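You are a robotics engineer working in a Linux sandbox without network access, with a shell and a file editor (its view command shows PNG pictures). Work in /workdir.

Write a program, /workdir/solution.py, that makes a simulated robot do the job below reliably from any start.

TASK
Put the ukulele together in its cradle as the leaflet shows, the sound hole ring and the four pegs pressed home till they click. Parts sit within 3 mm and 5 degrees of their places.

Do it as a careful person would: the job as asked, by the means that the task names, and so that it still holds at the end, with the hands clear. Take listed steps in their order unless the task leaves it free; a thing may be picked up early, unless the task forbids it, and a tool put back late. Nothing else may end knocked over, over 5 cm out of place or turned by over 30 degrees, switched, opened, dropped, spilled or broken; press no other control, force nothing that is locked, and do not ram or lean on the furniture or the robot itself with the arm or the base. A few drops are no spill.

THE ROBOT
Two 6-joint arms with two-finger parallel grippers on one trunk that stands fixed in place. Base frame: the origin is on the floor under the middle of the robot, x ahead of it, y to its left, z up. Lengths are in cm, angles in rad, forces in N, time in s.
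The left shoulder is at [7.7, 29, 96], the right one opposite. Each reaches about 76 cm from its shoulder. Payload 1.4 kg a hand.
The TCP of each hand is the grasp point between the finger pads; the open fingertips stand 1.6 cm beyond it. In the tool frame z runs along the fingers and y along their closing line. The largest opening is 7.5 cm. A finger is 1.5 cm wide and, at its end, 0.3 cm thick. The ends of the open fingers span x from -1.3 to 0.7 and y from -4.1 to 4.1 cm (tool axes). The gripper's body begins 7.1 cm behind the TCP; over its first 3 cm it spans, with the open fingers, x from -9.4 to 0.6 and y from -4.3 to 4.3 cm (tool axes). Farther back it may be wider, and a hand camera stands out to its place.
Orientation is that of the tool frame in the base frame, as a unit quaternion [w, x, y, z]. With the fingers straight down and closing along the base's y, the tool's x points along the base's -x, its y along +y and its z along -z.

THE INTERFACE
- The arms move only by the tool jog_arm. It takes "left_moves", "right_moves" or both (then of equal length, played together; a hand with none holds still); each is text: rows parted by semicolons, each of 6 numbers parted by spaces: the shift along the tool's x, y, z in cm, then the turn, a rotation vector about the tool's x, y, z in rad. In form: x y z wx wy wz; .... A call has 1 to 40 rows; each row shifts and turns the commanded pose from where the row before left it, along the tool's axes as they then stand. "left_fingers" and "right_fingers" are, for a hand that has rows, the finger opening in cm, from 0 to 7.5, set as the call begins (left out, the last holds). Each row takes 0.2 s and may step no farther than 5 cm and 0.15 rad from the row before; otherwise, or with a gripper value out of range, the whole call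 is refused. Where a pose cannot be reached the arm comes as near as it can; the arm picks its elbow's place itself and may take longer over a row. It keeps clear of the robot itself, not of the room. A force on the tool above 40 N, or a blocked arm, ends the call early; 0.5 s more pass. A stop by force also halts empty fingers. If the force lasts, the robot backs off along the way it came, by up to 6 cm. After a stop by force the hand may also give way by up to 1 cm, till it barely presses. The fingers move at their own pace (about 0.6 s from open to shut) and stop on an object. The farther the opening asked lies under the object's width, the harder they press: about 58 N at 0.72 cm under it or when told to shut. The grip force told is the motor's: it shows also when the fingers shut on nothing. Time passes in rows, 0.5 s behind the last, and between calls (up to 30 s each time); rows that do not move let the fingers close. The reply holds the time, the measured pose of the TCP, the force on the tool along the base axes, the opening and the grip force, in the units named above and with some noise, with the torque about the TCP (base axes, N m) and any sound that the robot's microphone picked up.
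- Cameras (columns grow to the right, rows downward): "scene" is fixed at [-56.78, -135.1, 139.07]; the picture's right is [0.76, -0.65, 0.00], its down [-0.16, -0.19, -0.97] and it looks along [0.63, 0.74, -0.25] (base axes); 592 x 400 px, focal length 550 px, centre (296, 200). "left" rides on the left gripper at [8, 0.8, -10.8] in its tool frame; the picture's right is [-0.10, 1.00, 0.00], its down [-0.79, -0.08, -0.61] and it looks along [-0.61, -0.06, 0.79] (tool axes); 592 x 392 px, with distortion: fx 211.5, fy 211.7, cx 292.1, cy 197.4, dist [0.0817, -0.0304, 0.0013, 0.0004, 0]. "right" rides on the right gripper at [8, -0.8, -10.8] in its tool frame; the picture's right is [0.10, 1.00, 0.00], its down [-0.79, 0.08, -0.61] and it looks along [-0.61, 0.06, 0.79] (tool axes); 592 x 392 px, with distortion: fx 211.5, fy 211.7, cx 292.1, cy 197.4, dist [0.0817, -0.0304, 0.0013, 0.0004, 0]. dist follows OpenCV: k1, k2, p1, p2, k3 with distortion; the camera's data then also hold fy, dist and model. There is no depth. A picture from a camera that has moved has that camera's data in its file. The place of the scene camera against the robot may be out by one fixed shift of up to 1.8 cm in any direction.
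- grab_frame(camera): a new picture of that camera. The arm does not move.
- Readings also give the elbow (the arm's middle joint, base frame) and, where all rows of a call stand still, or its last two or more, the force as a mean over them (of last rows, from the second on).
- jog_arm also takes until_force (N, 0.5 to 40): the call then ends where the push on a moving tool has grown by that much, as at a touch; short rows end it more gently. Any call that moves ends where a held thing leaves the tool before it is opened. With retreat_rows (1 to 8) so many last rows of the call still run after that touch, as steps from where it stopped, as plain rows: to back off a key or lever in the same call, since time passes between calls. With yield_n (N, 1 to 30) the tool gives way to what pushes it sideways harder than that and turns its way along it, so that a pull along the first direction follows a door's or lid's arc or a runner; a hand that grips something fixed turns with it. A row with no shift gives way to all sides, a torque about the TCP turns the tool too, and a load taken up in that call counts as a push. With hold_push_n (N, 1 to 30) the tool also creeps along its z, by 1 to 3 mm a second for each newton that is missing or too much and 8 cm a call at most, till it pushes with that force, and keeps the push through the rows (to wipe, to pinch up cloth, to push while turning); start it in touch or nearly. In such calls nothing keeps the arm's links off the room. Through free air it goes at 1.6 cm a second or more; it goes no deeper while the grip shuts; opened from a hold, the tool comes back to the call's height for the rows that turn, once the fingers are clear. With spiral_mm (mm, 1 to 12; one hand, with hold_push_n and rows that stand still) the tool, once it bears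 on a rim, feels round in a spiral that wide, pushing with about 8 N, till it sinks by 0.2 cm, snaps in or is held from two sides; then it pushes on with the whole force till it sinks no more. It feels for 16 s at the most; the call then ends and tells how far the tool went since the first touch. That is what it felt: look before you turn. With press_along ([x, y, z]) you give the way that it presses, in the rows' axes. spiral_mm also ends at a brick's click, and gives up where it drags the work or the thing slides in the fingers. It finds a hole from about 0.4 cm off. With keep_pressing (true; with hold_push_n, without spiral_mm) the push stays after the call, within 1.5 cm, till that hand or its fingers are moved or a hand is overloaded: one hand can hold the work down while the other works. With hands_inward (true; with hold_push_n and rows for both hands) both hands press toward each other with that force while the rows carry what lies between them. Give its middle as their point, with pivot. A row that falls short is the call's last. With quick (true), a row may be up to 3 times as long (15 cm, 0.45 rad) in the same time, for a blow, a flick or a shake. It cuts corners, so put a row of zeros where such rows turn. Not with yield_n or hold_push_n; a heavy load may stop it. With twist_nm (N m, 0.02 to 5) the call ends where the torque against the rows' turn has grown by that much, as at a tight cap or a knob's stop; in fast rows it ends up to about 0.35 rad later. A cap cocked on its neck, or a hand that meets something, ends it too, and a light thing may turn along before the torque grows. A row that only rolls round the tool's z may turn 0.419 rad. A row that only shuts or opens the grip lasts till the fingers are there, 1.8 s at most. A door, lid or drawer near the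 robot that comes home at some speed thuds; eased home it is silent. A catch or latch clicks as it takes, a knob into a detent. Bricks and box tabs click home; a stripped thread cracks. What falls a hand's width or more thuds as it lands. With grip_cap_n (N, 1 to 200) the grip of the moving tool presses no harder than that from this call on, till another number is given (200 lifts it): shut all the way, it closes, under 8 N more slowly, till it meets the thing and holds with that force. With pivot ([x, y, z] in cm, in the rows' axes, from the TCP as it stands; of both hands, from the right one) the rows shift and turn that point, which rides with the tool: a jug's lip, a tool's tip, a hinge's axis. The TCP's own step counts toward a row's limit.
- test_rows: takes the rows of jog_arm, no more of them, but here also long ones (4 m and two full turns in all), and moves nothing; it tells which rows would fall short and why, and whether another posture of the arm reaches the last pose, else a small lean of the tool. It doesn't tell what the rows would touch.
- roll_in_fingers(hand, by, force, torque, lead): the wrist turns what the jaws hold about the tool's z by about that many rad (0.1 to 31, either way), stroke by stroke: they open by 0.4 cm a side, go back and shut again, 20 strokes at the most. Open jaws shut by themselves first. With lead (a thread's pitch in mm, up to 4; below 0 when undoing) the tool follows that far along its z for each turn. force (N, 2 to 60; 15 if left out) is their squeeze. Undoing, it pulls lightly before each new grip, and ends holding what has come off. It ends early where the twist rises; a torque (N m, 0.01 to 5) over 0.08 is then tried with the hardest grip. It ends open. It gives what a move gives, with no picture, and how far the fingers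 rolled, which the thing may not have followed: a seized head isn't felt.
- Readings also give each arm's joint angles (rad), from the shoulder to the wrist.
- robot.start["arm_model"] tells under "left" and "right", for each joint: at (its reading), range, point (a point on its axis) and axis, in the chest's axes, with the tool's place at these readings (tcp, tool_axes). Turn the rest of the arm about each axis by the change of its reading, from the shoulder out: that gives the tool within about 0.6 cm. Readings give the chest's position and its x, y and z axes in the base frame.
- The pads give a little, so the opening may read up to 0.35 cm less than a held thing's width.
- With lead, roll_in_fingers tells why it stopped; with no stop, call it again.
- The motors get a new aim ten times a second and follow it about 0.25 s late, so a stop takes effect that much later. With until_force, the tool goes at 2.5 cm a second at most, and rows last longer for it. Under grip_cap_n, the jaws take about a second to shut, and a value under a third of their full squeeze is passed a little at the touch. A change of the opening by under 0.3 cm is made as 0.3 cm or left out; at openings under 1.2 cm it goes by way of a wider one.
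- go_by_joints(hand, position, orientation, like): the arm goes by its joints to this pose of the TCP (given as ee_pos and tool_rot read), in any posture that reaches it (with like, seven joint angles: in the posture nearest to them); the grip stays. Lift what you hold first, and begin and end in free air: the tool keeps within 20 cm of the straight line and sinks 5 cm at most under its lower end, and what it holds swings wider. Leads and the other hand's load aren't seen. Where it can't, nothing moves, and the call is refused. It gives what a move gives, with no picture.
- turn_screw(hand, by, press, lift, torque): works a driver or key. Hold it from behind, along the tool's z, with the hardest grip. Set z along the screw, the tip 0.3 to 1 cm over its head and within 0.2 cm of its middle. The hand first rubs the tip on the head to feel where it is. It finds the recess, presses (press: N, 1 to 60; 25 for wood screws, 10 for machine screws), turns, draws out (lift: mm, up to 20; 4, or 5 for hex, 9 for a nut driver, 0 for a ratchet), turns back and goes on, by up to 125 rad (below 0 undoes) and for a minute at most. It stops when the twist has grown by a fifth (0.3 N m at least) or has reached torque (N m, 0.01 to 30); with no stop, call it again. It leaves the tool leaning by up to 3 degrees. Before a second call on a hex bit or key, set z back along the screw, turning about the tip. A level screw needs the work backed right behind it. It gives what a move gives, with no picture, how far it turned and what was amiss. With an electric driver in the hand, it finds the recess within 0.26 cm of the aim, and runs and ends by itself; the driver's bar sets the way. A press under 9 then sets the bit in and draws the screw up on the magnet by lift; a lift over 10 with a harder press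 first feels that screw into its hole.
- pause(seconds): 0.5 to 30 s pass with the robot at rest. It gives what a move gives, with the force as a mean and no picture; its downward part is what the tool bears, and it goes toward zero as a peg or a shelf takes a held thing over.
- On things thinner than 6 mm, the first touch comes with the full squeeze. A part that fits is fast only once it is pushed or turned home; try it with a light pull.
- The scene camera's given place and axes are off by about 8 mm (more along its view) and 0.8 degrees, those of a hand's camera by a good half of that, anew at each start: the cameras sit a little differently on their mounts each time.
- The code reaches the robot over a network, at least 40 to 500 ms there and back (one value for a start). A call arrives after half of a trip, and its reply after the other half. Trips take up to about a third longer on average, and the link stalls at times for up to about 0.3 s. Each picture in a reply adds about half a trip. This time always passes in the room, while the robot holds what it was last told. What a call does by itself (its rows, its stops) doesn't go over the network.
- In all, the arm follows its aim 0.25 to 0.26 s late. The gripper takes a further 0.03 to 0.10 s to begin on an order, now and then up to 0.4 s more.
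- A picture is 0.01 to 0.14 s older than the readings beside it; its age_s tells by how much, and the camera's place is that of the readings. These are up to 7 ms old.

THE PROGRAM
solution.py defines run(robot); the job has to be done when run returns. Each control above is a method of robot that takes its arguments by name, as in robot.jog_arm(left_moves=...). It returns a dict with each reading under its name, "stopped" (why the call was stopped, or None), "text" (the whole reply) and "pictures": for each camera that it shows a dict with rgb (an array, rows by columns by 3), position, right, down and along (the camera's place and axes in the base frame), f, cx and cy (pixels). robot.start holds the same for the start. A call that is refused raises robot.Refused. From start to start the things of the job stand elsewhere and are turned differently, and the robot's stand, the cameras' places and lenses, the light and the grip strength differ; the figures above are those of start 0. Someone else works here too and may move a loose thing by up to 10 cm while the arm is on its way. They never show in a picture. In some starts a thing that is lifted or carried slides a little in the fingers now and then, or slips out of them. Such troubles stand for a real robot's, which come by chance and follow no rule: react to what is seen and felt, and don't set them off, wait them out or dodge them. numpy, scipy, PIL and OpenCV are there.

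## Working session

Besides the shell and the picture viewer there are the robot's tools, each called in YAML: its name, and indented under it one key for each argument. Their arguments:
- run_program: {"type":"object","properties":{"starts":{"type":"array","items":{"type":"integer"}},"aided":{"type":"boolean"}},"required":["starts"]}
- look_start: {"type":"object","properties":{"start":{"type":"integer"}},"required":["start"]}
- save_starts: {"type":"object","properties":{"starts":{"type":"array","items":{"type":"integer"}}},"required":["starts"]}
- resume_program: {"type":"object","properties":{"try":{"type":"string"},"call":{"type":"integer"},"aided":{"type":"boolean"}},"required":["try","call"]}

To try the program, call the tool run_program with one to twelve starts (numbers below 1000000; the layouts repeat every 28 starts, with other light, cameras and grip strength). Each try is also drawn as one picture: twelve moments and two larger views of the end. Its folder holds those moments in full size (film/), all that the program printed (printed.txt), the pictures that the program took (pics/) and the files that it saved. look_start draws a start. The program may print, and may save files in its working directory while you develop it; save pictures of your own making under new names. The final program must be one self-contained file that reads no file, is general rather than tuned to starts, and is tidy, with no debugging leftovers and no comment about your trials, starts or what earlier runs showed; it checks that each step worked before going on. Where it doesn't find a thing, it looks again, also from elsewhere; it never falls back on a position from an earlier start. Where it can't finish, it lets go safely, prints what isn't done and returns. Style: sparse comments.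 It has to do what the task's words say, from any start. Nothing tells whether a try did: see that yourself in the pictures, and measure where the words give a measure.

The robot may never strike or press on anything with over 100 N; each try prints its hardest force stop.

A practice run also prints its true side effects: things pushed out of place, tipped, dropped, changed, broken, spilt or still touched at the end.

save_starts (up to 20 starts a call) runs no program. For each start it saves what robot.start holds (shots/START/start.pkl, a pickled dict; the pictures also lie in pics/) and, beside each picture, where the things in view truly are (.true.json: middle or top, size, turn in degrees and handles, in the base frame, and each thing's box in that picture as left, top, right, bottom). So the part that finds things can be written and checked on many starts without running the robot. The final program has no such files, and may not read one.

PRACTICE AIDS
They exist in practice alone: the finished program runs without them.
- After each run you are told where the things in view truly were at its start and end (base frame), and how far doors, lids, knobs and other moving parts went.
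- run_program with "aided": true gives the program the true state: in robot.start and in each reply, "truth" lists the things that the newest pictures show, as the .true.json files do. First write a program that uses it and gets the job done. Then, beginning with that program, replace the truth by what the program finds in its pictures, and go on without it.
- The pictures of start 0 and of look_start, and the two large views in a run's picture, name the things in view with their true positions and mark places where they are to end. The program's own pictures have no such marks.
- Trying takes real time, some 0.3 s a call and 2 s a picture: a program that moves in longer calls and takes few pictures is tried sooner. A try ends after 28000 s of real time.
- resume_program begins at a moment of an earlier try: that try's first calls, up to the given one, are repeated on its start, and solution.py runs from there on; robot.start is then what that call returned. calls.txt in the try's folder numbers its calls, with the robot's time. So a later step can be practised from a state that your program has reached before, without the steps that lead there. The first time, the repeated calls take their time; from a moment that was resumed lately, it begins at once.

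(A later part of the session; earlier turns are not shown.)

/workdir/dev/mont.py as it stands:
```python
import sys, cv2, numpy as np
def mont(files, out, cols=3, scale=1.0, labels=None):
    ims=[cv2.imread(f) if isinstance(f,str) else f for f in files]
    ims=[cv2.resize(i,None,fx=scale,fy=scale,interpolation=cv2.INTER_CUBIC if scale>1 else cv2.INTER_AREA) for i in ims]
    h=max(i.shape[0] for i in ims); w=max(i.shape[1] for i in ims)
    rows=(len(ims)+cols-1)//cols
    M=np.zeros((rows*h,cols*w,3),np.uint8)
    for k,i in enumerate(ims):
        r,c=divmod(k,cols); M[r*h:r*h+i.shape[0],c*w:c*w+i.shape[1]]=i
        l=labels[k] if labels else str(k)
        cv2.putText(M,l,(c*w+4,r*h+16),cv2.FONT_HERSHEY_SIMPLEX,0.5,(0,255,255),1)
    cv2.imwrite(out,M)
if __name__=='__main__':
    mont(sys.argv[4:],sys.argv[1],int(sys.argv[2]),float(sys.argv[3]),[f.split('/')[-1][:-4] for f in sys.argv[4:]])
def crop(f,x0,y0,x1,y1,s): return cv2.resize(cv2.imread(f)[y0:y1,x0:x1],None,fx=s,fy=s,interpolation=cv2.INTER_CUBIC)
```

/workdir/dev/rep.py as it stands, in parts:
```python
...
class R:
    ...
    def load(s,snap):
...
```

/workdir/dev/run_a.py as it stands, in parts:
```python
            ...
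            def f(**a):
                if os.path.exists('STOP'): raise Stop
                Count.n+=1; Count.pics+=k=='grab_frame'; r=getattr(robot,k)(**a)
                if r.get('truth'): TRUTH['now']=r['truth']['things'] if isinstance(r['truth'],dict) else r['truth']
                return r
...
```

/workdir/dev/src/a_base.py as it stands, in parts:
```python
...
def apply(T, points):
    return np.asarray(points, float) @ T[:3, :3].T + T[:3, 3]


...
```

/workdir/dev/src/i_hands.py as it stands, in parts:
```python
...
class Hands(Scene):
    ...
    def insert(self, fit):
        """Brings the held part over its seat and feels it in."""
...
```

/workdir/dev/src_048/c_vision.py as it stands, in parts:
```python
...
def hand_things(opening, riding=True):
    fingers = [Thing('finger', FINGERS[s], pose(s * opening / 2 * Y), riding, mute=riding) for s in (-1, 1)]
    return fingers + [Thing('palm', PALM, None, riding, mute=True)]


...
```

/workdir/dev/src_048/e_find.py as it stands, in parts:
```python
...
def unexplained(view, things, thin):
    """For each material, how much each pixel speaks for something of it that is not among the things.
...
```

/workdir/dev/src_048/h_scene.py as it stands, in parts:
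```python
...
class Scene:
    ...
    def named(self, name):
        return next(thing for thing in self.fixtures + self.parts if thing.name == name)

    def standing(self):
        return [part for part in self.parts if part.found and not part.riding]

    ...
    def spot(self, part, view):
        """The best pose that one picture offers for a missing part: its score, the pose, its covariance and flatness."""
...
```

```bash
cd /workdir/dev && cat src/h_scene.py
```

```text
# ---------------------------------------------------------------- the scene

PARK = ((22, 42, 99), 30, 0)
SEARCHED = ((4, 21), (-10, 22), (-15, -5), (-13, -24), (11, 13), (-5, -46), (3, -25), (12, 0), (-24, 5), (2, -48), (-24, -30), (0, 0))


def poses_of(bodies):
    return {body: (body.T, body.cov) for body in bodies}


def restore(poses):
    for body, (T, cov) in poses.items():
        body.move_to(T)
        body.cov = cov


class Scene:
    """What is known of the kit, and the moves that serve to see it."""

    def __init__(self, robot):
        self.robot, self.arms = robot, [Arm(robot, name) for name in SIDES]
        self.arms[0].partner, self.arms[1].partner = self.arms[::-1]
        self.body = Part('body')
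        self.body.found = True
        self.fixtures = [Thing(name, shape, mute=name in ('table', 'rails')) for name, shape in FIXTURES.items()] + [self.body]
        self.parts = [Part(kind) for kind in ('neck', 'fretboard', 'ring', 'bridge', 'peg', 'peg', 'peg', 'peg', 'nut', 'saddle')]
        self.table, self.neck = self.named('table'), self.named('neck')
        self.seats = seats_of(self.body, self.neck, self.named('bridge'))
        self.views, self.random = [], np.random.default_rng(0)

    def named(self, name):
        return next(thing for thing in self.fixtures + self.parts if thing.name == name)

    def standing(self):
        return [part for part in self.parts if part.found and not part.riding]

    def things(self, arm):
        return self.fixtures + self.standing() + ([arm.held] if arm.held else []) + hand_things(arm.opening)

    def space(self, without=None):
        return Space([(part.shape, part.T) for part in self.standing() if part is not without], self.table.T)

    def picture(self, arm):
        view = View(self.robot.grab_frame(camera=arm.name)['pictures'][arm.name], arm.T, arm.mount)
        view.cov, view.opening = arm.doubt()[1] + spread(.1, .2), arm.opening
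        dump(self, arm, view) #DEV
        return view

    def station(self, arm, place, heading, lean):
        """Goes to a pose given in the base frame, well above the table."""
        arm.swing(backward(arm.side, pose(np.multiply(place, (1, arm.side, 1)), leaning(heading * arm.side * DEG, lean * DEG))), 7.5)

    def locate(self, arm):
        """Finds the camera's place on the hand and the board's place before the arm."""
        for place, lean in (((40, 25, 97), 16), ((36, 18, 102), 10), ((42, 32, 104), 8), ((34, 26, 96), 24)):
            self.station(arm, place, 0, lean)
            view, hand = self.picture(arm), hand_things(arm.opening)
            start, cov = view.T, view.cov
            fingers, mounts, view.mount = hand_things(arm.opening, False), [], np.eye(4)
            for x, z in itertools.product((-.4, .4), (-1.3, 0, 1.3)):
                view.T, view.cov = arm.mount @ pose((0, x, z)), spread(.5, .25)
                mounts.append((agreement(view.fit(fingers, [view], (16, 10, 6, 3, 2)), fingers)[0], view.T))
            share, view.mount = max(mounts, key=lambda mount: mount[0])
            log('mount', share, gap(arm.mount, view.mount)) #DEV
            for seed in range(3 * (share > .75)):
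                view.T, view.cov = start, cov
                align_by_colour(view, hand, seed)
                view.cov = spread(1.5, 3)
                view.fit(self.fixtures + hand, [view], (16, 10))
                view.cov = spread(1., 2)
                if agreement(view.fit(self.fixtures + hand, [view], (10, 6, 3)), self.fixtures)[0] > .6:
                    arm.mount = view.mount
                    arm.learn(view.T, view.cov)
                    arm.mismatches = 0
                    self.views.append(view)
                    log('located', arm.name, arm.errors[:3], arm.errors[3:9] / DEG) #DEV
                    return
        raise Trouble('the board was not found')

    def park(self, arm):
        T = arm.pose_at(backward(arm.side, pose(np.multiply(PARK[0], (1, arm.side, 1)), leaning(PARK[1] * arm.side * DEG, 0))))
        if norm(gap(arm.T, T)[:3]) > 3:
            self.travel(arm, T, alone=False)

    @staticmethod
    def raised(arm, T, height, room):
        """Joint angles for a pose above T, drawn toward the shoulder or away from it as the reach and the room demand."""
        inward = unit((shoulder(arm.side) + arm.errors[:3] - T[:3, 3]) * (1, 1, 0))
        poses = np.array([moved(T, height * (Z + share * inward)) for share in (0, .15, .3, .6, -.3, -.6)])
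        options = arm.joints(poses)
        return options[np.argmax(np.minimum(leeway(options), .1) + .14 * (room(poses) > 0))]

    def travel(self, arm, T, opening=None, alone=True):
        """Takes the hand to a pose, over whatever lies between; to be alone, it sends the other one aside."""
        if alone:
            self.park(arm.partner)
        space, goal = self.space(), arm.joints(T)
        load = apply(arm.held.T, arm.held.shape.points) if arm.held else np.zeros((0, 3))
        room_at, best = lambda poses: space.room(arm, moved(poses, -1.2 * Z), max(arm.opening, opening or 0), load), None
        for up, down in sorted(itertools.product((0, 3, 6, 10, 15), repeat=2), key=sum):
            stops = [self.raised(arm, arm.T, up, room_at), self.raised(arm, T, down, room_at)]
            poses = np.array([arm.pose_at(q) for q in np.linspace(*stops, 4 + int(abs(stops[1] - stops[0]).max() / .06))])
            room = room_at(poses).min()
            if leeway(stops[1]) > -.05 and (leeway(stops[0]) > -.05 or not up) and (best is None or room > best[0]):
                best = room, up, down, stops
                if room == len(MARGINS):
                    break
        if best is None or best[0] < 1:
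            raise Trouble('there is no free way for the %s hand' % arm.name)
        _, up, down, stops = best
        log('travel', arm.name, best[:3], T[:3, 3]) #DEV
        if up:
            arm.line(arm.pose_at(stops[0]), 2.5)
        arm.swing(stops[1] if down else goal, opening)
        if down:
            arm.line(T, 2.)

    def match(self, view, things, free):
        """Fits a view and the free parts; where that is poor, again with a wider reach or with the neck swung in its joint."""
        only = self.fixtures + [thing for part in free for thing in part.group()]
        before, swinging, best = poses_of([view, *free]), self.neck.seat and self.neck in free, (-1,)
        for reaches, swing in [((12, 6, 3, 2), 0), ((24, 16, 10, 6, 3, 2), 0)] + [((12, 6, 3, 2), a) for a in (-1.2, 1.2, -2.4, 2.4) if swinging]:
            restore(before)
            self.neck.move_to(self.neck.T @ pose(turn=rot(swing * DEG * Z)))
            view.cov = view.cov * (reaches[0] / 12) ** 3
            result = view.fit(things, [view, *free], reaches, only)
            share, count = agreement(result, {*self.fixtures, *(part for part in free if not part.riding and result[part][0] > .5)})
            share = (share * count + .6 * 8) / (count + 8)  # a picture of the bare table neither agrees nor disagrees
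            score = min(share, result[self.neck][0] if swinging and result[self.neck][1] > 40 else 1)
            if score > best[0] + .04:
                best = score, share, result, poses_of(before)
            if score > .55:
                break
        restore(best[3])
        return best[1:3]

    def look(self, arm, *focus):
        """Takes a picture and corrects the arm's pose and the near parts' by it; the parts in focus have to show."""
        view, things = self.picture(arm), self.things(arm)
        riders = [rider for part in [self.body, *self.parts] for rider in part.riders]
        free = [part for part in [self.body, *self.parts] if part in things and part not in riders and
                (part in focus or part.riding or view.range_of(part) < 30)]
        for part in free:
            part.expect(part in focus)
        before = poses_of([view, *free])
        share, result = self.match(view, things, free)
        log('look', arm.name, share, gap(before[view][0], view.T) * (1, 1, 1, 57, 57, 57), *['%s %.2f %d' % (p.name, *result[p]) for p in free]) #DEV
        if share < .45:
            restore(before)
            snap(view, things) #DEV
            arm.mismatches += 1
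            raise Trouble('a picture does not match the scene')
        arm.mismatches = 0
        arm.learn(view.T, view.cov)
        self.views = self.views[-5:] + [view]
        if arm.held: log('  held', gap(before[arm.held][0], arm.held.T) * (1, 1, 1, 57, 57, 57), apply(arm.T @ arm.held.T, arm.held.middle), np.arcsin((arm.T @ arm.held.T)[2, :2]) / DEG, truth(arm.held)) #DEV
        for part in free:
            if part is not self.body and not part.seat and result[part][0] < (.35 if part.masked else .7) and result[part][1] > 12:
                self.refit(view, things, part, *result[part], *before[part])
        snap(view, things) #DEV
        for part in focus:
            if not part.found:
                raise Trouble('the %s is not where it was' % part.name)
        return view

    def refit(self, view, things, part, share, count, T, cov):
        """Tries wider for a part that fits badly, and gives it up if it is clearly gone."""
        best = share, part.T, part.cov
        part.move_to(T)
        part.cov = cov + part.slide(.4, 16) if part.riding else cov
        if not part.riding:
            part.loosen(.4, 6 if part.name not in ('neck', 'fretboard') else 2)
        starts = [(T @ step(d), part.cov) for d in (np.zeros(6), *self.random.multivariate_normal(np.zeros(6), part.cov, 7))]
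        starts += [(H, spread(.1, 4)) for H in HOLDERS['peg'] if part.name == 'peg' and not part.riding and norm(gap(H, T)[:3]) < 1]
        for start, part.cov in starts:
            part.move_to(start)
            share, seen = view.fit(things, [part], (10, 6, 3, 2), part.group())[part]
            if part.riding:
                share = share * min(seen / count, 1) - norm(gap(T, part.T)[3:]) / (80 * DEG) - norm(part.place - apply(T, part.middle)) / 6
            if share > best[0] + .08:
                best = share, part.T, part.cov
        share, T, part.cov = best
        part.move_to(T)
        there, shown = presence(view, things, part)
        log('  refit', part.name, share, there, shown) #DEV
        if shown > .3 and (share < .35 or share < .55 and there < .4):
            self.lose(part)

    def lose(self, part):
        part.last_seen = next((apply(arm.T, part.place) for arm in self.arms if arm.held is part), part.place)
        part.found, self.views = False, self.views[-1:]

    def face(self, part, view):
        """Turns a part that looks much alike from both sides round, if the picture speaks for that."""
        things, T, options = self.fixtures + self.standing() + hand_things(view.opening), part.T, []
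        for turn in HALF_TURNS[:2]:
            part.T, part.cov = T @ turn, part.doubt(.1, 1)
            share = view.fit(things, [part], (3, 2), [part])[part][0]
            options.append((share + min(presence(view, things, part)[0], 1), part.T))
        log('  face', options[0][0], options[1][0]) #DEV
        part.T = options[int(options[1][0] > options[0][0] + .08)][1]

    def guesses(self, part, view, known):
        """Poses that a missing part may have, with the height of what it would lie on: in its holders, hanging from its hole, by colour."""
        yield [(T, None) for T in HOLDERS.get(part.name, []) if all(norm(T[:3, 3] - other.T[:3, 3]) > 1 for other in self.standing())]
        holes = [seat for seat in self.seats if seat.kind == part.name == 'peg' and part.handled and not seat.part]
        yield [(seat.T @ turned_about(-4.3 * X, rot(-a * DEG * Y)) @ pose(-3.8 * X), TOP) for seat in holes[:1] for a in (14, 26, 38)]
        heights = self.space().heights
        for floors in [(0, TABLE_Z)] + [(TOP, TOP + .56)] * (part.handled and part.name != 'neck'):
            evidence, found = unexplained(view, known, part.name in THIN and floors[0] == 0), []
            for floor, turn in itertools.product(floors, RESTING[part.name]):
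                allowed = lambda plan: ~kept_out(plan, self.table.T) & ((floor <= 0) | (abs(heights[cells(plan)] - floor) < .35))
                found += [(T, floor) for T in candidates(view, evidence, part.shape, turn, floor, allowed, 4)]
            yield found

    def spot(self, part, view):
        """The best pose that one picture offers for a missing part: its score, the pose, its covariance and flatness."""
        known, best = self.fixtures + self.standing() + hand_things(view.opening), (0,)
        for guesses in self.guesses(part, view, known):
            for part.T, floor in guesses:
                level = part.floor()
                if floor in (0, TABLE_Z) and level not in (floor, None):
                    continue
                part.flat, part.cov = floor is None or level == floor and part.name not in ('neck', 'peg'), part.doubt(.03, .3)
                part.loosen(*((.1, 1) if floor is None else (.6, 3 if part.name in ('neck', 'fretboard') else 9)))
                share, count = view.fit(known + [part], [part], (4, 2) if floor is None else (10, 6, 3, 2), [part], 2)[part]
                there, shown = presence(view, known + [part], part)
                score = share * min(there / .75, 1) * min(shown / .6, 1) * min(count / 25, 1) * min(42 / view.range_of(part), 1) ** .5
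                if kept_out(part.place[:2], self.table.T, 1.3 * (part.name in THIN)) or part.name == 'saddle' and floor is None and there < .7:
                    score = 0
                if score > best[0] and not any(norm(part.place - place) < 1.5 for place in part.not_at):
                    best = score, part.T, part.cov, part.flat
            if best[0] > .75:
                break
        return best

    def viewpoint(self, point, nearest, along):
        """An arm and a pose from which its camera has a free and near view of a point, from above or along a direction."""
        space, options = self.space(), []
        for arm in self.arms:
            heading = np.arctan2(*(point - shoulder(arm.side) - arm.errors[:3])[1::-1])
            draws = self.random.uniform((-.6, -.15, .15, nearest), (.6, .9, .62, 44), (400, 4))
            turns = np.array([leaning(heading + a, lean) for a, lean, _, _ in draws])
            rays = (turns @ rot(-draws[:, 2:3] * Y))[..., 2]
            poses = np.array([pose(point - d * ray - R @ arm.mount[:3, 3], R) for R, ray, d in zip(turns, rays, draws[:, 3])])
            sight = point - rays[:, None] * np.arange(1.5, 16, .5)[:, None]
            able = (leeway(arm.joints(poses)) > .1) & (space.room(arm, moved(poses, -2.5 * Z), 7.5) == len(MARGINS))
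            cost = draws[:, 3] + rays @ (14 * Z if along is None else -45 * along) + 30 * (sight[..., 2] < space.heights[cells(sight)]).any(1) + 5 * abs(draws[:, 0])
            cost += 6 * (norm(arm.T[:3, 3] - poses[:, :3, 3]) > 30) + 12 * (norm(arm.T[:3, 3] - poses[:, :3, 3]) < 5)
            options += [(c, arm, T) for c, T in zip(cost[able], poses[able])]
        if not options:
            raise Trouble('a place cannot be looked at')
        return min(options, key=lambda option: option[0])[1:]

    def look_at(self, point, *focus, nearest=19, along=None):
        arm, T = self.viewpoint(np.array(point, float), nearest, along)
        self.travel(arm, T, 7.5)
        return self.look(arm, *focus)

    def glance(self, point):
        try:
            return [self.look_at(point)]
        except Trouble:
            if any(arm.mismatches > 1 for arm in self.arms):
                raise
            return []

    def find(self, part, looks=40):
        """Seeks a part in the latest pictures, then in new ones from all over the board.

        A weak find, and a thin part outside its holder, count only if a second picture shows the same.
        """
        places = [np.r_[place, 0] if place[0] < 10 else apply(self.table.T, (*place, 0)) for place in SEARCHED]
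        homes = [apply(T, part.middle) for T in HOLDERS.get(part.name, [])]
        if part.last_seen is not None:
            places = sorted(places + [part.last_seen], key=lambda place: norm(place - part.last_seen))
        part.not_at, suspect, views = part.not_at[-2:], None, self.views
        for k in range(looks):
            score, *found = max([(0,)] + [self.spot(part, view) for view in views], key=lambda result: result[0])
            middle = apply(found[0], part.middle) if score > .45 else None
            log('find', part.name, score, middle) #DEV
            again = suspect is not None and middle is not None and norm(middle - suspect) < 1.5
            plain = part.name not in THIN or middle is not None and any(norm(middle - home) < .5 for home in homes)
            if score > .6 and again or score > .72 and plain:
                part.found, (part.T, part.cov, part.flat) = True, found
                return True
            if suspect is not None:
                part.not_at.append(suspect)
            if k % 14 == 13:
                part.not_at = []
            suspect = None if again else middle
            if suspect is None:
                places.append(places.pop(0))
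            views = self.glance(places[-1] if suspect is None else suspect)
        return False


SNAPS = [0] #DEV
DUMPS = [] #DEV
def dump(job, arm, view): #DEV
    DUMPS.append(dict(arm=arm.name, snap=SNAPS[0] + 1, T=view.T, cov=view.cov, mount=view.mount, opening=view.opening, table=job.table.T, parts=[(p.T, p.cov, p.found, p.riding, p.flat, p.seat and job.seats.index(p.seat)) for p in job.parts + [job.body]], truth=TRUTH.get('now'))) #DEV
def snap(view, things): #DEV
    import sys; sys.path.insert(0, '/workdir/dev'); import viz #DEV
    SNAPS[0] += 1; cv2.imwrite('o%03d.jpg' % SNAPS[0], viz.overlay(None, view, things, 2, spacing=3)); log('  snap', SNAPS[0]) #DEV
```

```bash
cd /workdir/runs && python - <<'E'
import sys; sys.path.insert(0,'/workdir/dev')
from mont import *
fs=['049_start35/o072.jpg','049_start35/o074.jpg','049_start35/o075.jpg','049_start35/o078.jpg','049_start35/o105.jpg','049_start74/o089.jpg','049_start74/o090.jpg','049_start74/o092.jpg']
print(cv2.imread(fs[0]).shape)
ims=[crop(f,300,200,900,620,0.85) for f in fs]
mont(ims,'/tmp/m.jpg',3,1,[f[9:] for f in fs])
E
```

```text
(784, 1184, 3)
```

View /tmp/m.jpg

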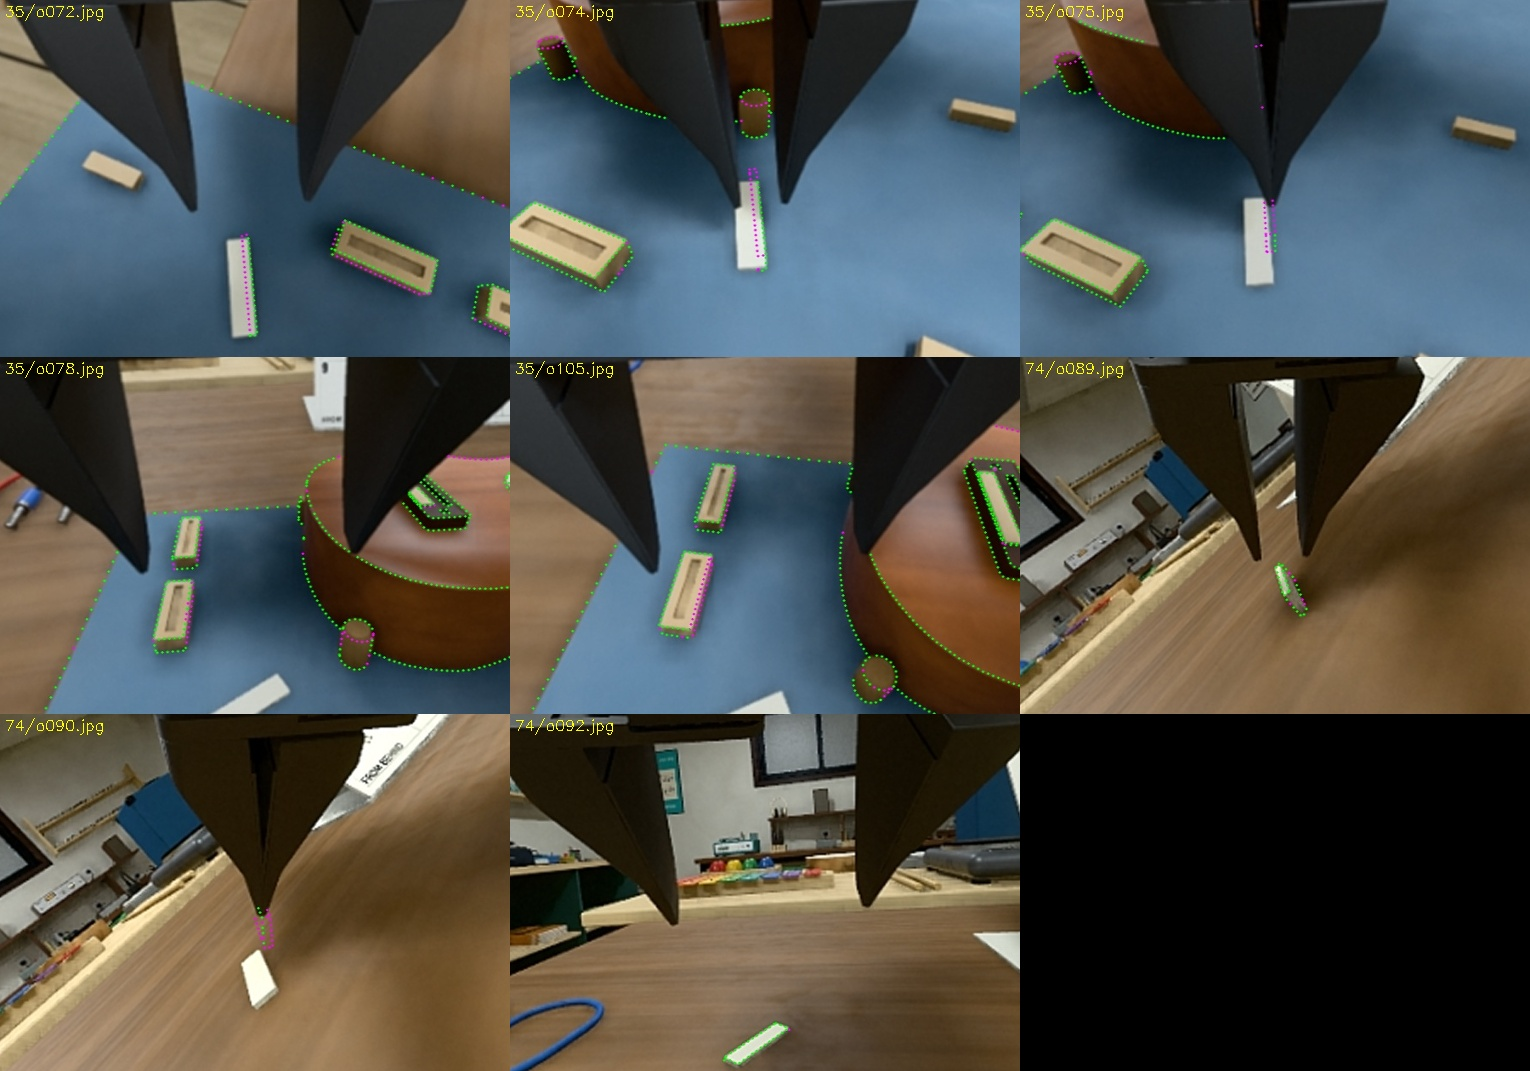

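```bash
cd /workdir/dev && export PYTHONPATH=.:$PYTHONPATH && cat rep.py /tmp/t8.py; sed -n '/^def unexplained/,/^def kept_out/p' src/e_find.py; sed -n '/^def candidates/,$p' src/e_find.py
```

```text
"""offline replay of one picture of a run"""
import pickle,glob,json,os,sys,numpy as np,cv2,build,viz
from PIL import Image
S=build.module()
class R:
    def __init__(s,run):
        s.d='/workdir/runs/'+run; s.D=pickle.load(open(s.d+'/dumps.pkl','rb'))
        s.pics=sorted([f for f in glob.glob(s.d+'/pics/*.png') if not os.path.basename(f).startswith('000')],key=lambda f:int(os.path.basename(f).split('_')[0]))
    def index(s,snap): return max(i for i,d in enumerate(s.D) if d['snap']==snap)
    def load(s,snap):
        i=s.index(snap); d=s.D[i]; f=s.pics[i]; p=json.load(open(f[:-4]+'.json')); p=dict(p.get('camera',p)) if isinstance(p.get('camera'),dict) else p
        p['rgb']=np.array(Image.open(f).convert('RGB'))
        if 'cx' not in p: print(p.keys())
        v=S.View(p,d['T'],d['mount']); v.cov=d['cov']; v.opening=d['opening']
        job=S.Job.__new__(S.Job); S.Arm.__init__=lambda a,r,n:vars(a).update(name=n,held=None,opening=d['opening'],mismatches=0); S.Job.__init__(job,None)
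        job.table.T=d['table']; arm=job.arms[d['arm']=='right']
        for q,(T,cov,found,riding,flat,seat) in zip(job.parts+[job.body],d['parts']):
            q.T,q.cov,q.found,q.riding,q.flat=T,cov,found,riding,flat
            if seat is not None:
                q.seat=job.seats[seat]; q.seat.part=q
                if seat: q.seat.carrier.riders.append(q)
            if riding and norm3(q)<15 and (arm.held is None): arm.held=q
        job.picture=lambda a:v; arm.learn=lambda *a:None; S.Arm.T=property(lambda a:v.T)
        S.snap=lambda *a:None
        return job,arm,v,d
def norm3(q): return np.linalg.norm(q.T[:3,3])
import pickle,numpy as np,build,copy,sys,time
S=build.module()
def load(f):
    ck=pickle.load(open('/workdir/runs/'+f,'rb'))
    S.Arm.__init__=lambda s,r,n:vars(s).update(copy.deepcopy(ck['arms'][n=='right']),robot=r,held=None)
    job=S.Job(None); job.table.T=ck['table']
    for p,v in zip(job.parts+[job.body],ck['parts']):
        vars(p).update(v,seat=None if v['seat'] is None else job.seats[v['seat']],riders=[job.parts[r] for r in v['riders']])
        if p.seat: p.seat.part=p
    return job
if __name__=='__main__':
  for f in ('047_start47/ck11.pkl','047_start31/ck8.pkl'):
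    job=load(f); p=job.named('saddle'); T0=p.T
    for d in ((0,0),(1,0),(0,-2),(1,-3),(-1,1)):
        p.T=S.moved(T0,(*d,0))
        r=S.plan(job.arms,p,job.seats[5],job.space(p))
        print(f,np.round(S.apply(S.inv(job.table.T),p.place),1),r.cost, r.arm and np.round(np.arcsin(S.GRASPS['saddle'].approach[r.grasp][2,:2])/S.DEG),isinstance(r.target,tuple))
def unexplained(view, things, thin):
    """For each material, how much each pixel speaks for something of it that is not among the things.

    Thin parts are told by their contrast with the surroundings, which holds in the hand's shadow too.
    """
    u = rays_of(view, 2)
    _, owner, material, _ = view.cast(things, u.reshape(-1, 2))
    full = lambda image: cv2.resize(image.reshape(u.shape[:2]).astype(np.uint8), view.rgb.shape[1::-1], interpolation=cv2.INTER_NEAREST)
    grown = lambda mask, size: cv2.dilate(full(mask), np.ones((size, size), np.uint8)) > 0
    if thin:
        light = np.uint8(np.log(cv2.GaussianBlur(view.rgb.sum(2), (0, 0), .5) + 18) * 38)
        contrast = (light.astype(np.float32) - cv2.medianBlur(light, 19)) / 38
        bare = ~grown(~np.array([t.name in ('board', 'table', 'body') for t in things] + [False])[owner], 4)
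        _, patch, sizes, _ = cv2.connectedComponentsWithStats(np.uint8(view.cost[BONE] < 5))
        paper = cv2.dilate(np.uint8((patch > 0) & (sizes[patch, cv2.CC_STAT_AREA] > 2500)), np.ones((13, 13), np.uint8)) > 0
        return {BONE: np.clip(10 * contrast - .5, -2, 4) * (bare & ~paper), BLACK: np.clip(-7 * contrast - .5, -2, 4) * bare}
    known = np.full(view.rgb.shape[:2], 6, np.float32)
    for m in np.unique(material):
        known = np.where(grown(material == m, 3), np.minimum(known, view.cost[m]), known)
    return np.clip(known - view.cost, -3, 4) * ~full(np.isin(material, (HAND, ROOM))).astype(bool)


def template(shape, turn):
    """Points and materials of a lying part's upper faces, and points round it."""
    corners = shape.edges[:, 0] @ turn.T
    low, high = corners.min(0), corners.max(0)
    grid = np.stack(np.meshgrid(*[np.arange(low[k] - 1.25, high[k] + 1.3, .1) for k in (0, 1)]), -1)
    rays = np.c_[grid.reshape(-1, 2), np.full(grid[..., 0].size, -300.)]
    depth, face = shape.cast(300 * turn[2], rays @ turn)
    inside = np.isfinite(depth)
    away = cv2.distanceTransform((~inside).reshape(grid.shape[:2]).astype(np.uint8), cv2.DIST_L2, 3).ravel()
    random = np.random.default_rng(0)
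    top, around = (random.choice(np.flatnonzero(m), n) for m, n in ((inside, 110), ((away > 7) & (away < 11), 50)))
    materials = shape.materials[face[top]]
    return (np.c_[rays[top, :2], 300 * (1 - depth[top]) - low[2]], materials,
            np.c_[rays[around, :2], np.full(50, (high[2] - low[2]) / 2)], np.bincount(materials).argmax(), -low[2])


def kept_out(points, table, margin=0.):
def candidates(view, evidence, shape, turn, floor, allowed, count):
    """The likeliest poses of a part that lies at some height, turned any way about the vertical."""
    cell, pad = .2, 160
    top, materials, around, main, rise = template(shape, turn)
    plan = np.stack(np.meshgrid(np.arange(-34, 32, cell), np.arange(-64, 42, cell), indexing='ij'), -1)
    to_camera, maps = inv(view.T @ view.mount), {}
    keys = [(m, z, 1) for m, z in zip(materials, np.round(2 * top[:, 2] - .4) / 2)] + [(main, z, -1) for z in around[:, 2]]
    for m, z, sign in set(keys):
        seen = sampled(view, evidence[m], apply(to_camera, np.dstack([plan, np.full(plan.shape[:2], floor + z)])))
        maps[m, z, sign] = np.pad(seen / len(top) if sign > 0 else -.7 * np.maximum(seen, 0) / len(around), pad)
    size = norm(shape.high - shape.low)
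    yaws, stride = np.arange(0, 360, 3 if size > 15 else 10) * DEG, 2 if size > 5 else 1
    score = np.zeros((len(yaws), *plan[::stride, ::stride].shape[:2]), np.float32)
    for total, yaw in zip(score, yaws):
        for key, (i, j) in zip(keys, np.round(np.r_[top, around] @ rot(yaw * Z)[:2].T / cell).astype(int) + pad):
            total += maps[key][i:i + plan.shape[0]:stride, j:j + plan.shape[1]:stride]
    score *= allowed(plan[::stride, ::stride])
    for _ in range(count):
        k, i, j = np.unravel_index(score.argmax(), score.shape)
        if score[k, i, j] < .3:
            return
        yield pose((*plan[stride * i, stride * j], floor + rise), rot(yaws[k] * Z) @ turn)
        score[np.cos(yaws - yaws[k]) > 0, max(i - 5, 0):i + 6, max(j - 5, 0):j + 6] = 0


def presence(view, things, part):
    """About 1 if the picture has the colours of the part and 0 if those behind it; and the share of it in view."""
    corners = apply(view.frame(part), part.shape.edges[:, 0])
    u = np.clip(corners[:, :2] / np.maximum(corners[:, 2:], 1), -1.8, 1.8)
    grid = np.stack(np.meshgrid(*np.linspace(u.min(0) - .035, u.max(0) + .035, 80).T), -1)
    u, inside = grid.reshape(-1, 2), view.within(grid, 1).ravel()
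    front, covered, _, colour = view.cast([part], u)
    back, _, material, behind = view.cast([t for t in things if t is not part], u)
    shown, seen = inside & (front < back + .05) & (covered == 0), view.colours(grid).reshape(-1, 3).clip(0)
    around = inside & (covered < 0) & ~np.isin(material, (HAND, ROOM, DARK))
    if shown.sum() < 5 or around.sum() < 20:
        return 0., 0.
    gain = np.median((seen[around] + 5) / (behind[around] + 5), 0)
    gain = np.sqrt(gain * gain.mean())
    wanted, found = (np.log((c + 25) / (behind[shown] + 25)) for c in (colour[shown], seen[shown] / gain))
    return (wanted * found).sum() / ((wanted ** 2).sum() + .01), shown.sum() / (covered == 0).sum()
```

```bash
cd /workdir/dev && cat src/d_arm.py | grep -v '#DEV'
```

```text
# ---------------------------------------------------------------- arms

LINKS, ELBOW_SET, TOOL = np.array([26.39, 25.22, 7.38]), .2407, np.array([4.4, 0, 16.63])
LIMITS = np.array([(-2.583, 1.17), (-1.535, 2.059), (ELBOW_SET, 3.054), (-1.535, 1.535), (.035, 3.106), (-2.059, 2.059)])
STIFFNESS = np.array([8000, 8000, 8000, 1000, 1000, 1000])  # N cm per rad
FRICTION = np.array([5.5, 12, 4.5, 4, 4.5, 5]) / 1000  # rad by which a joint trails its command
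PLAY = np.array([1.2, 1.5, 2, 4.5, 4.5, 3]) / 1000
SWIVEL, BACKLASH = np.eye(6)[0], .0027
SIDES = dict(left=1, right=-1)


class Trouble(Exception):
    """A step went wrong; the job looks anew and tries again."""


def shoulder(side):
    return np.array([6, 30 * side, 95.98])


def forward(side, q):
    swivel, pitch = rot(-side * q[0] * Z), np.cumsum(q[1:4]) - (0, ELBOW_SET, 0)
    wrist = shoulder(side) + swivel @ (2 + LINKS @ np.sin(pitch), 0, LINKS @ np.cos(pitch))
    R = swivel @ rot(pitch[2] * Y) @ rot(-side * (q[4] - np.pi / 2) * X) @ rot(-side * q[5] * Z)
    return pose(wrist + R @ TOOL, R)


def backward(side, T):
    """Joint angles for one or many tool poses; the elbow is straight where a pose is too far."""
    R = T[..., :3, :3]
    x, y, z = np.moveaxis(T[..., :3, 3] - R @ TOOL - shoulder(side), -1, 0)
    swivel = np.arctan2(y, x)
    c, s = np.cos(swivel)[..., None], np.sin(swivel)[..., None]
    out, across = c * R[..., 0, :] + s * R[..., 1, :], c * R[..., 1, :] - s * R[..., 0, :]
    pitch = (np.arctan2(out[..., 2], R[..., 2, 2]) + np.pi / 2) % (2 * np.pi) - np.pi / 2
    r, z = np.hypot(x, y) - 2 - LINKS[2] * np.sin(pitch), z - LINKS[2] * np.cos(pitch)
    a, b = LINKS[:2]
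    bend = np.arccos(np.clip((r * r + z * z - a * a - b * b) / (2 * a * b), -1, 1))
    lift = np.arctan2(r, z) - np.arctan2(b * np.sin(bend), a + b * np.cos(bend))
    return np.stack([-side * swivel, lift, bend + ELBOW_SET, pitch - lift - bend - ELBOW_SET,
                     np.pi / 2 + side * np.arcsin(np.clip(across[..., 2], -1, 1)),
                     -side * np.arctan2(across[..., 0], across[..., 1])], -1)


def leeway(q):
    """How far, in rad, the nearest joint is from its limit; the elbow has to stay a little bent."""
    return np.minimum(q - LIMITS[:, 0] - (0, 0, .2, 0, 0, 0), LIMITS[:, 1] - q).min(-1)


def jacobian(function, x):
    T = function(x)
    return np.array([gap(T, function(x + 1e-5 * e)) for e in np.eye(len(x))]).T / 1e-5


def leaning(heading, lean):
    """The tool's turn with the camera behind the fingers, which lean forward from straight down."""
    return rot(heading * Z) @ rot(-lean * Y) @ np.diag([-1., 1, -1])


def camera_pose(picture):
    axes = Rotation.from_matrix(np.array([picture['right'], picture['down'], picture['along']]).T)
    return pose(picture['position'], axes.as_matrix())


def eased(count):
    return (1 - np.cos(np.arange(1, count + 1) * np.pi / count)) / 2


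class Arm:
    """One arm. Its true pose is the read one plus errors that are learnt from every picture:
    the base's place, joint offsets, the tool's seat, the swivel's backlash and the joints' momentary play.

    `aim` holds the joint angles that the present command would give in free air;
    `exit`, while the hand is at work, the shift that takes it clear.
    """

    def __init__(self, robot, name):
        self.robot, self.name, self.side = robot, name, SIDES[name]
        self.errors = np.r_[-59, -13, -74.9, np.zeros(19)]
        self.cov = np.diag(np.r_[10, 10, .6, .02, .02, .02, .07, .05, .05, [.1] * 3, [.008] * 3, .001, PLAY] ** 2)
        self.swivel = self.slack = 0
        self.read(robot.start)
        self.aim, self.lead, self.held, self.heard = self.q, np.zeros(6), None, ''
        self.exit, self.mismatches, self.partner = None, 0, None
        self.mount = inv(forward(self.side, self.q - BACKLASH * self.slack * SWIVEL)) @ camera_pose(robot.start['pictures'][name])

    def read(self, reply):
        self.time, self.opening = reply['time_s'], reply[self.name + '_opening']
        q = np.delete(reply[self.name + '_joint angles'], 2)
        J = jacobian(lambda q: pose(forward(self.side, q)[:3, 3]), q)[:3]
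        q += J.T @ np.linalg.solve(J @ J.T + 200 * np.eye(3), reply[self.name + '_ee_pos'] - forward(self.side, q)[:3, 3])
        self.slack = np.clip(self.slack - (q[0] - self.swivel) / max(BACKLASH + self.errors[15], .0005), -1, 1)
        self.swivel, self.q = q[0], q + BACKLASH * self.slack * SWIVEL

    def offsets(self, errors):
        return errors[3:9] + errors[15] * self.slack * SWIVEL + errors[16:]

    def pose_at(self, q, errors=None):
        e = self.errors if errors is None else errors
        return moved(forward(self.side, q + self.offsets(e)) @ step(e[9:15]), e[:3])

    @property
    def T(self):
        return self.pose_at(self.q)

    def joints(self, T):
        T = T @ inv(step(self.errors[9:15]))
        T[..., :3, 3] -= self.errors[:3]
        q = backward(self.side, T)
        return np.where(q[..., 2:3] > ELBOW_SET, q - self.offsets(self.errors), q)

    def doubt(self):
        H = jacobian(lambda e: self.pose_at(self.q, e), self.errors)
        return H, H @ self.cov @ H.T

    def learn(self, T, cov):
        self.errors[16:] = 0
        H, before = self.doubt()
        before = before + spread(.003, .01)
        for _ in range(4):
            self.errors = self.errors + self.cov @ H.T @ np.linalg.solve(before, gap(self.T, T))
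        after = self.cov - self.cov @ H.T @ np.linalg.solve(before + cov + spread(.05, .1), H @ self.cov)
        self.cov[:16, :16] = after[:16, :16]

    def rebased(self, M):
        """The errors for a world frame whose points are M times the present ones."""
        errors, place = self.errors.copy(), shoulder(self.side) + self.errors[:3]
        errors[:3] += apply(M, place) - place
        errors[3] -= self.side * rotvec(M[:3, :3])[2]
        return errors

    def unlearn(self):
        self.cov[:4, :4] += np.diag([1.2, 1.2, .1, .025]) ** 2

    def steps(self, a, b):
        """Tool poses from joint angles a to b, each within one row of the last."""
        d = gap(forward(self.side, a), forward(self.side, b))
        if norm(d[:3]) < 4.5 and norm(d[3:]) < .14:
            return [forward(self.side, b)]
        return self.steps(a, (a + b) / 2) + self.steps((a + b) / 2, b)

    def send(self, commands, opening, rest):
        commands = np.clip(commands, LIMITS[:, 0] + .005, LIMITS[:, 1] - .005)
        poses = [forward(self.side, commands[0])] + [T for a, b in zip(commands, commands[1:]) for T in self.steps(a, b)]
        rows = [gap(A, B) for A, B in zip(poses, poses[1:])] + [np.zeros(6)] * rest
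        fingers = {} if opening is None else {self.name + '_fingers': float(np.clip(opening, 0, 7.5))}
        for k in range(0, len(rows), 40):
            text = ';'.join(' '.join('%.5f' % n for n in row) for row in rows[k:k + 40])
            reply = self.robot.jog_arm(**{self.name + '_moves': text}, **fingers)
            self.read(reply)
            self.heard += reply['text'].lower()
            if reply['stopped'] or 'as far as the arm can' in reply['text']:
                for arm in (self, self.partner) if reply['stopped'] else (self,):
                    arm.read(reply)
                    arm.aim, arm.lead = arm.q, np.zeros(6)
                if "robot's body" in reply['text']:
                    self.exit = np.array([4, 2 * self.side, 1.])
                raise Trouble('the %s arm was stopped: %s' % (self.name, reply['stopped'] or 'out of reach'))

    def drive(self, path, opening=None, rest=1, loaded=False):
        """Follows joint angles, leading each joint by its friction."""
        start, commands = self.q, [self.aim + self.lead]
        for q in path:
            self.lead = np.clip(self.lead + 3 * (q - self.aim), -FRICTION, FRICTION)
            self.aim = q
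            commands.append(q + self.lead)
        self.send(commands, opening, rest)
        if not loaded:
            moved = ((self.q - start) * np.sign(self.lead) > .002) & (abs(self.lead) > .9 * FRICTION)
            self.lead = np.where(moved, self.lead, np.clip(self.lead + self.aim - self.q, -FRICTION, FRICTION))
            self.aim = self.q

    def swing(self, q, opening=None):
        d = gap(self.T, self.pose_at(q))
        count = 2 + int(max(norm(d[:3]) / 2.5, norm(d[3:]) / .085, abs(q - self.q).max() / .085))
        self.drive(self.aim + eased(count)[:, None] * (q - self.aim), opening, rest=2)

    def line(self, T, pace=1., opening=None, loaded=False):
        start = self.pose_at(self.aim)
        d = gap(start, T)
        count = 1 + int(max(norm(d[:3]) / pace, norm(d[3:]) / (.05 * pace)))
        path = self.joints(np.array([start @ step(share * d) for share in eased(count)]))
        if leeway(path[-1]) < -.15:
            raise Trouble('a pose is out of reach of the %s arm' % self.name)
        self.drive(path, opening, loaded=loaded)

    def retreat(self, T, pace=1., opening=None):
        """Goes to a pose, or as much nearer to the shoulder as the reach demands."""
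        inward = unit((shoulder(self.side) + self.errors[:3] - T[:3, 3]) * (1, 1, 0))
        options = np.array([moved(T, d * inward) for d in (0, .5, 1, 1.5, 2, 3, 4)])
        self.line(options[np.minimum(leeway(self.joints(options)), -.1).argmax()], pace, opening)

    def follow(self, poses, opening=None, rest=1):
        """Moves as from the first pose through the others, and keeps whatever load the tool bears."""
        q = self.joints(np.array(poses))
        self.drive(self.aim + q[1:] - q[0], opening, rest, loaded=True)

    def miss(self, T, points, way):
        """How far points of the tool are from where pose T wants them; less counts along the way."""
        off = apply(self.T, points) - apply(T, points)
        return max(norm(off - .7 * np.outer(off @ way, way)).max(), 4 * norm(gap(T, self.T)[3:]))

    def settle(self, T, points, way, tolerance, tries=8):
        for k in range(tries):
            if self.miss(T, points, way) < tolerance * (1 + k / tries):
                return
            self.line(T)

    def grip(self, opening):
        self.drive([], opening, rest=2, loaded=True)

    def short_of(self, T, points, way):
        return np.mean((apply(T, points) - apply(self.T, points)) @ way)

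    def advance(self, T, points, way, beyond=0., stride=.25, patience=.9, most=9.):
        """Goes along the way to pose T in small steps, steering sideways.

        Ends `beyond` past T, or where the tool has stood still while its command went on by `patience`, or trails
        it by `most`. Returns whether the tool was held back.
        """
        mark = commanded = self.short_of(T, points, way)
        stalled = 0
        while True:
            left = self.short_of(T, points, way)
            if left < mark - .12:
                mark, stalled = left, 0
            held_back = stalled > patience or left - commanded > most
            if left < .04 - beyond or held_back:
                return held_back
            onward = min(stride, max(left + beyond, .15))
            stalled, commanded = stalled + onward, commanded - onward
            here, ahead = self.joints(np.array([moved(T, -d * way) for d in (left, left - onward)]))
            self.drive([self.aim + ahead - here + .8 * (here - self.q)], loaded=True)

    def bend(self, point, way, also=0 * Z):
        """How the soft joints bend under 1 N along the way (and `also`) at a point of the tool, and how far that gives."""
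        J = jacobian(lambda q: pose(apply(self.pose_at(q), point)), self.q)[:3]
        return J.T @ (way + also) / STIFFNESS, way @ J @ (J.T @ way / STIFFNESS)

    def sag(self, point, way):
        return np.divide(*self.bend(point, way))

    def bear(self, point, depth):
        """Leaves a point of the tool no load but a downward one, which would sink it so deep in free air."""
        self.drive([self.q + depth * self.sag(point, -Z)], loaded=True)

    def wipe(self, T, point, way, depth, most, steer, until):
        """Slides a point of the tool along the way to pose T, bearing on whatever is below. Returns whether it was caught."""
        line = lambda left: self.joints(moved(T, -left * way - self.short_of(T, point, Z) * Z))
        left, lag, lowest = self.short_of(T, point, way), 0, np.inf
        offset = self.q - line(left)
        while left > .04 and lag < most and not until():
            offset, height = offset + steer * (line(left) - self.q), apply(self.T, point)[2]
            lowest = min(lowest, height)
            load = lag * self.sag(point, way) + (depth + min(height - lowest, .2)) * self.sag(point, -Z)
            self.drive([line(left - .15) + offset + load], loaded=True)
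            before, left = left, self.short_of(T, point, way)
            lag = max(lag + .15 - before + left, 0)
        return lag > .45

    def pushes(self, T, point, way, stride, sway=0., rise=0., swivels=False):
        """Pushes a point of the tool along the way toward pose T; yields after each step the force and the distance left.

        What the tool falls short of each step turns into force. The soft joints are commanded ahead by what
        that force bends them, so the push stays straight. `sway` rocks the tool about the point when it sticks,
        `rise` is the share of the force that is added upward, and a tool that `swivels` turns along with what it holds.
        """
        line = lambda left, tilt=0 * Z: moved(T, -left * way) @ turned_about(point, rot(T[:3, :3].T @ tilt))
        left, force = self.short_of(T, point[None], way), 0
        offset, side = self.q - self.joints(line(left)), unit(np.cross(way, (1, 1, 0)))
        while True:
            bend, give = self.bend(point, way, rise * Z)
            tilts = [sway * rot(a * way) @ side for a in np.arange(9) * np.pi / 4 if sway and force > 1] + [0 * Z]
            self.drive(self.joints(np.array([line(left - stride, tilt) for tilt in tilts])) + offset + force * bend, loaded=True)
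            before, left = left, self.short_of(T, point[None], way)
            force = max(force + (stride - before + left) / give, 0)
            if swivels:
                T = T @ turned_about(point, rot(.7 * T[2, :3] * (T[2, :3] @ gap(T, self.T)[3:])))
            yield force, left

    def press(self, T, point, way, limit, beyond=.3, stride=.4, sway=0.):
        """Pushes till the point is `beyond` pose T, meets `limit` N or clicks."""
        self.heard = ''
        for force, left in self.pushes(T, point, way, stride, sway):
            if force > limit or left < -beyond or self.clicked():
                return

    def clicked(self):
        return 'snap' in self.heard or 'click' in self.heard

    def relax(self):
        while abs(self.aim - self.q).max() > .04:
            self.drive(np.linspace(self.aim, self.q, 4)[1:], loaded=True)
        self.drive([self.q])
```

```bash
cd /workdir/dev && export PYTHONPATH=.:$PYTHONPATH && cat > /tmp/t20.py <<'E'
import rep,numpy as np,cv2
from mont import *
S=rep.S; np.set_printoptions(precision=2,suppress=True)
r=rep.R('049_start35'); ims=[]
for sn in (75,76,78,105):
    job,arm,v,d=r.load(sn); p=job.named('saddle'); p.found=False;p.riding=False; arm.held=None; p.handled=True
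    known=job.fixtures+job.standing()+S.hand_things(v.opening)
    e=S.unexplained(v,known,True)[S.BONE]
    b=job.spot(p,v); print(sn,b[0],S.apply(b[1],p.middle) if b[0] else None)
    ims+=[v.rgb[...,::-1].astype(np.uint8),cv2.cvtColor(np.uint8((e+2)*42),cv2.COLOR_GRAY2BGR)]
mont(ims,'/tmp/m.jpg',4,.66)
E
python /tmp/t20.py
```

```text
75 0.4522662630905243 [9.85 7.43 0.67]
76 0.7005347593582889 [ 0.41 -3.62  6.29]
78 0.6051358691547414 [ -1.31 -11.52   7.1 ]
105 0.7987600041011538 [-0.72 -3.43  6.04]
```

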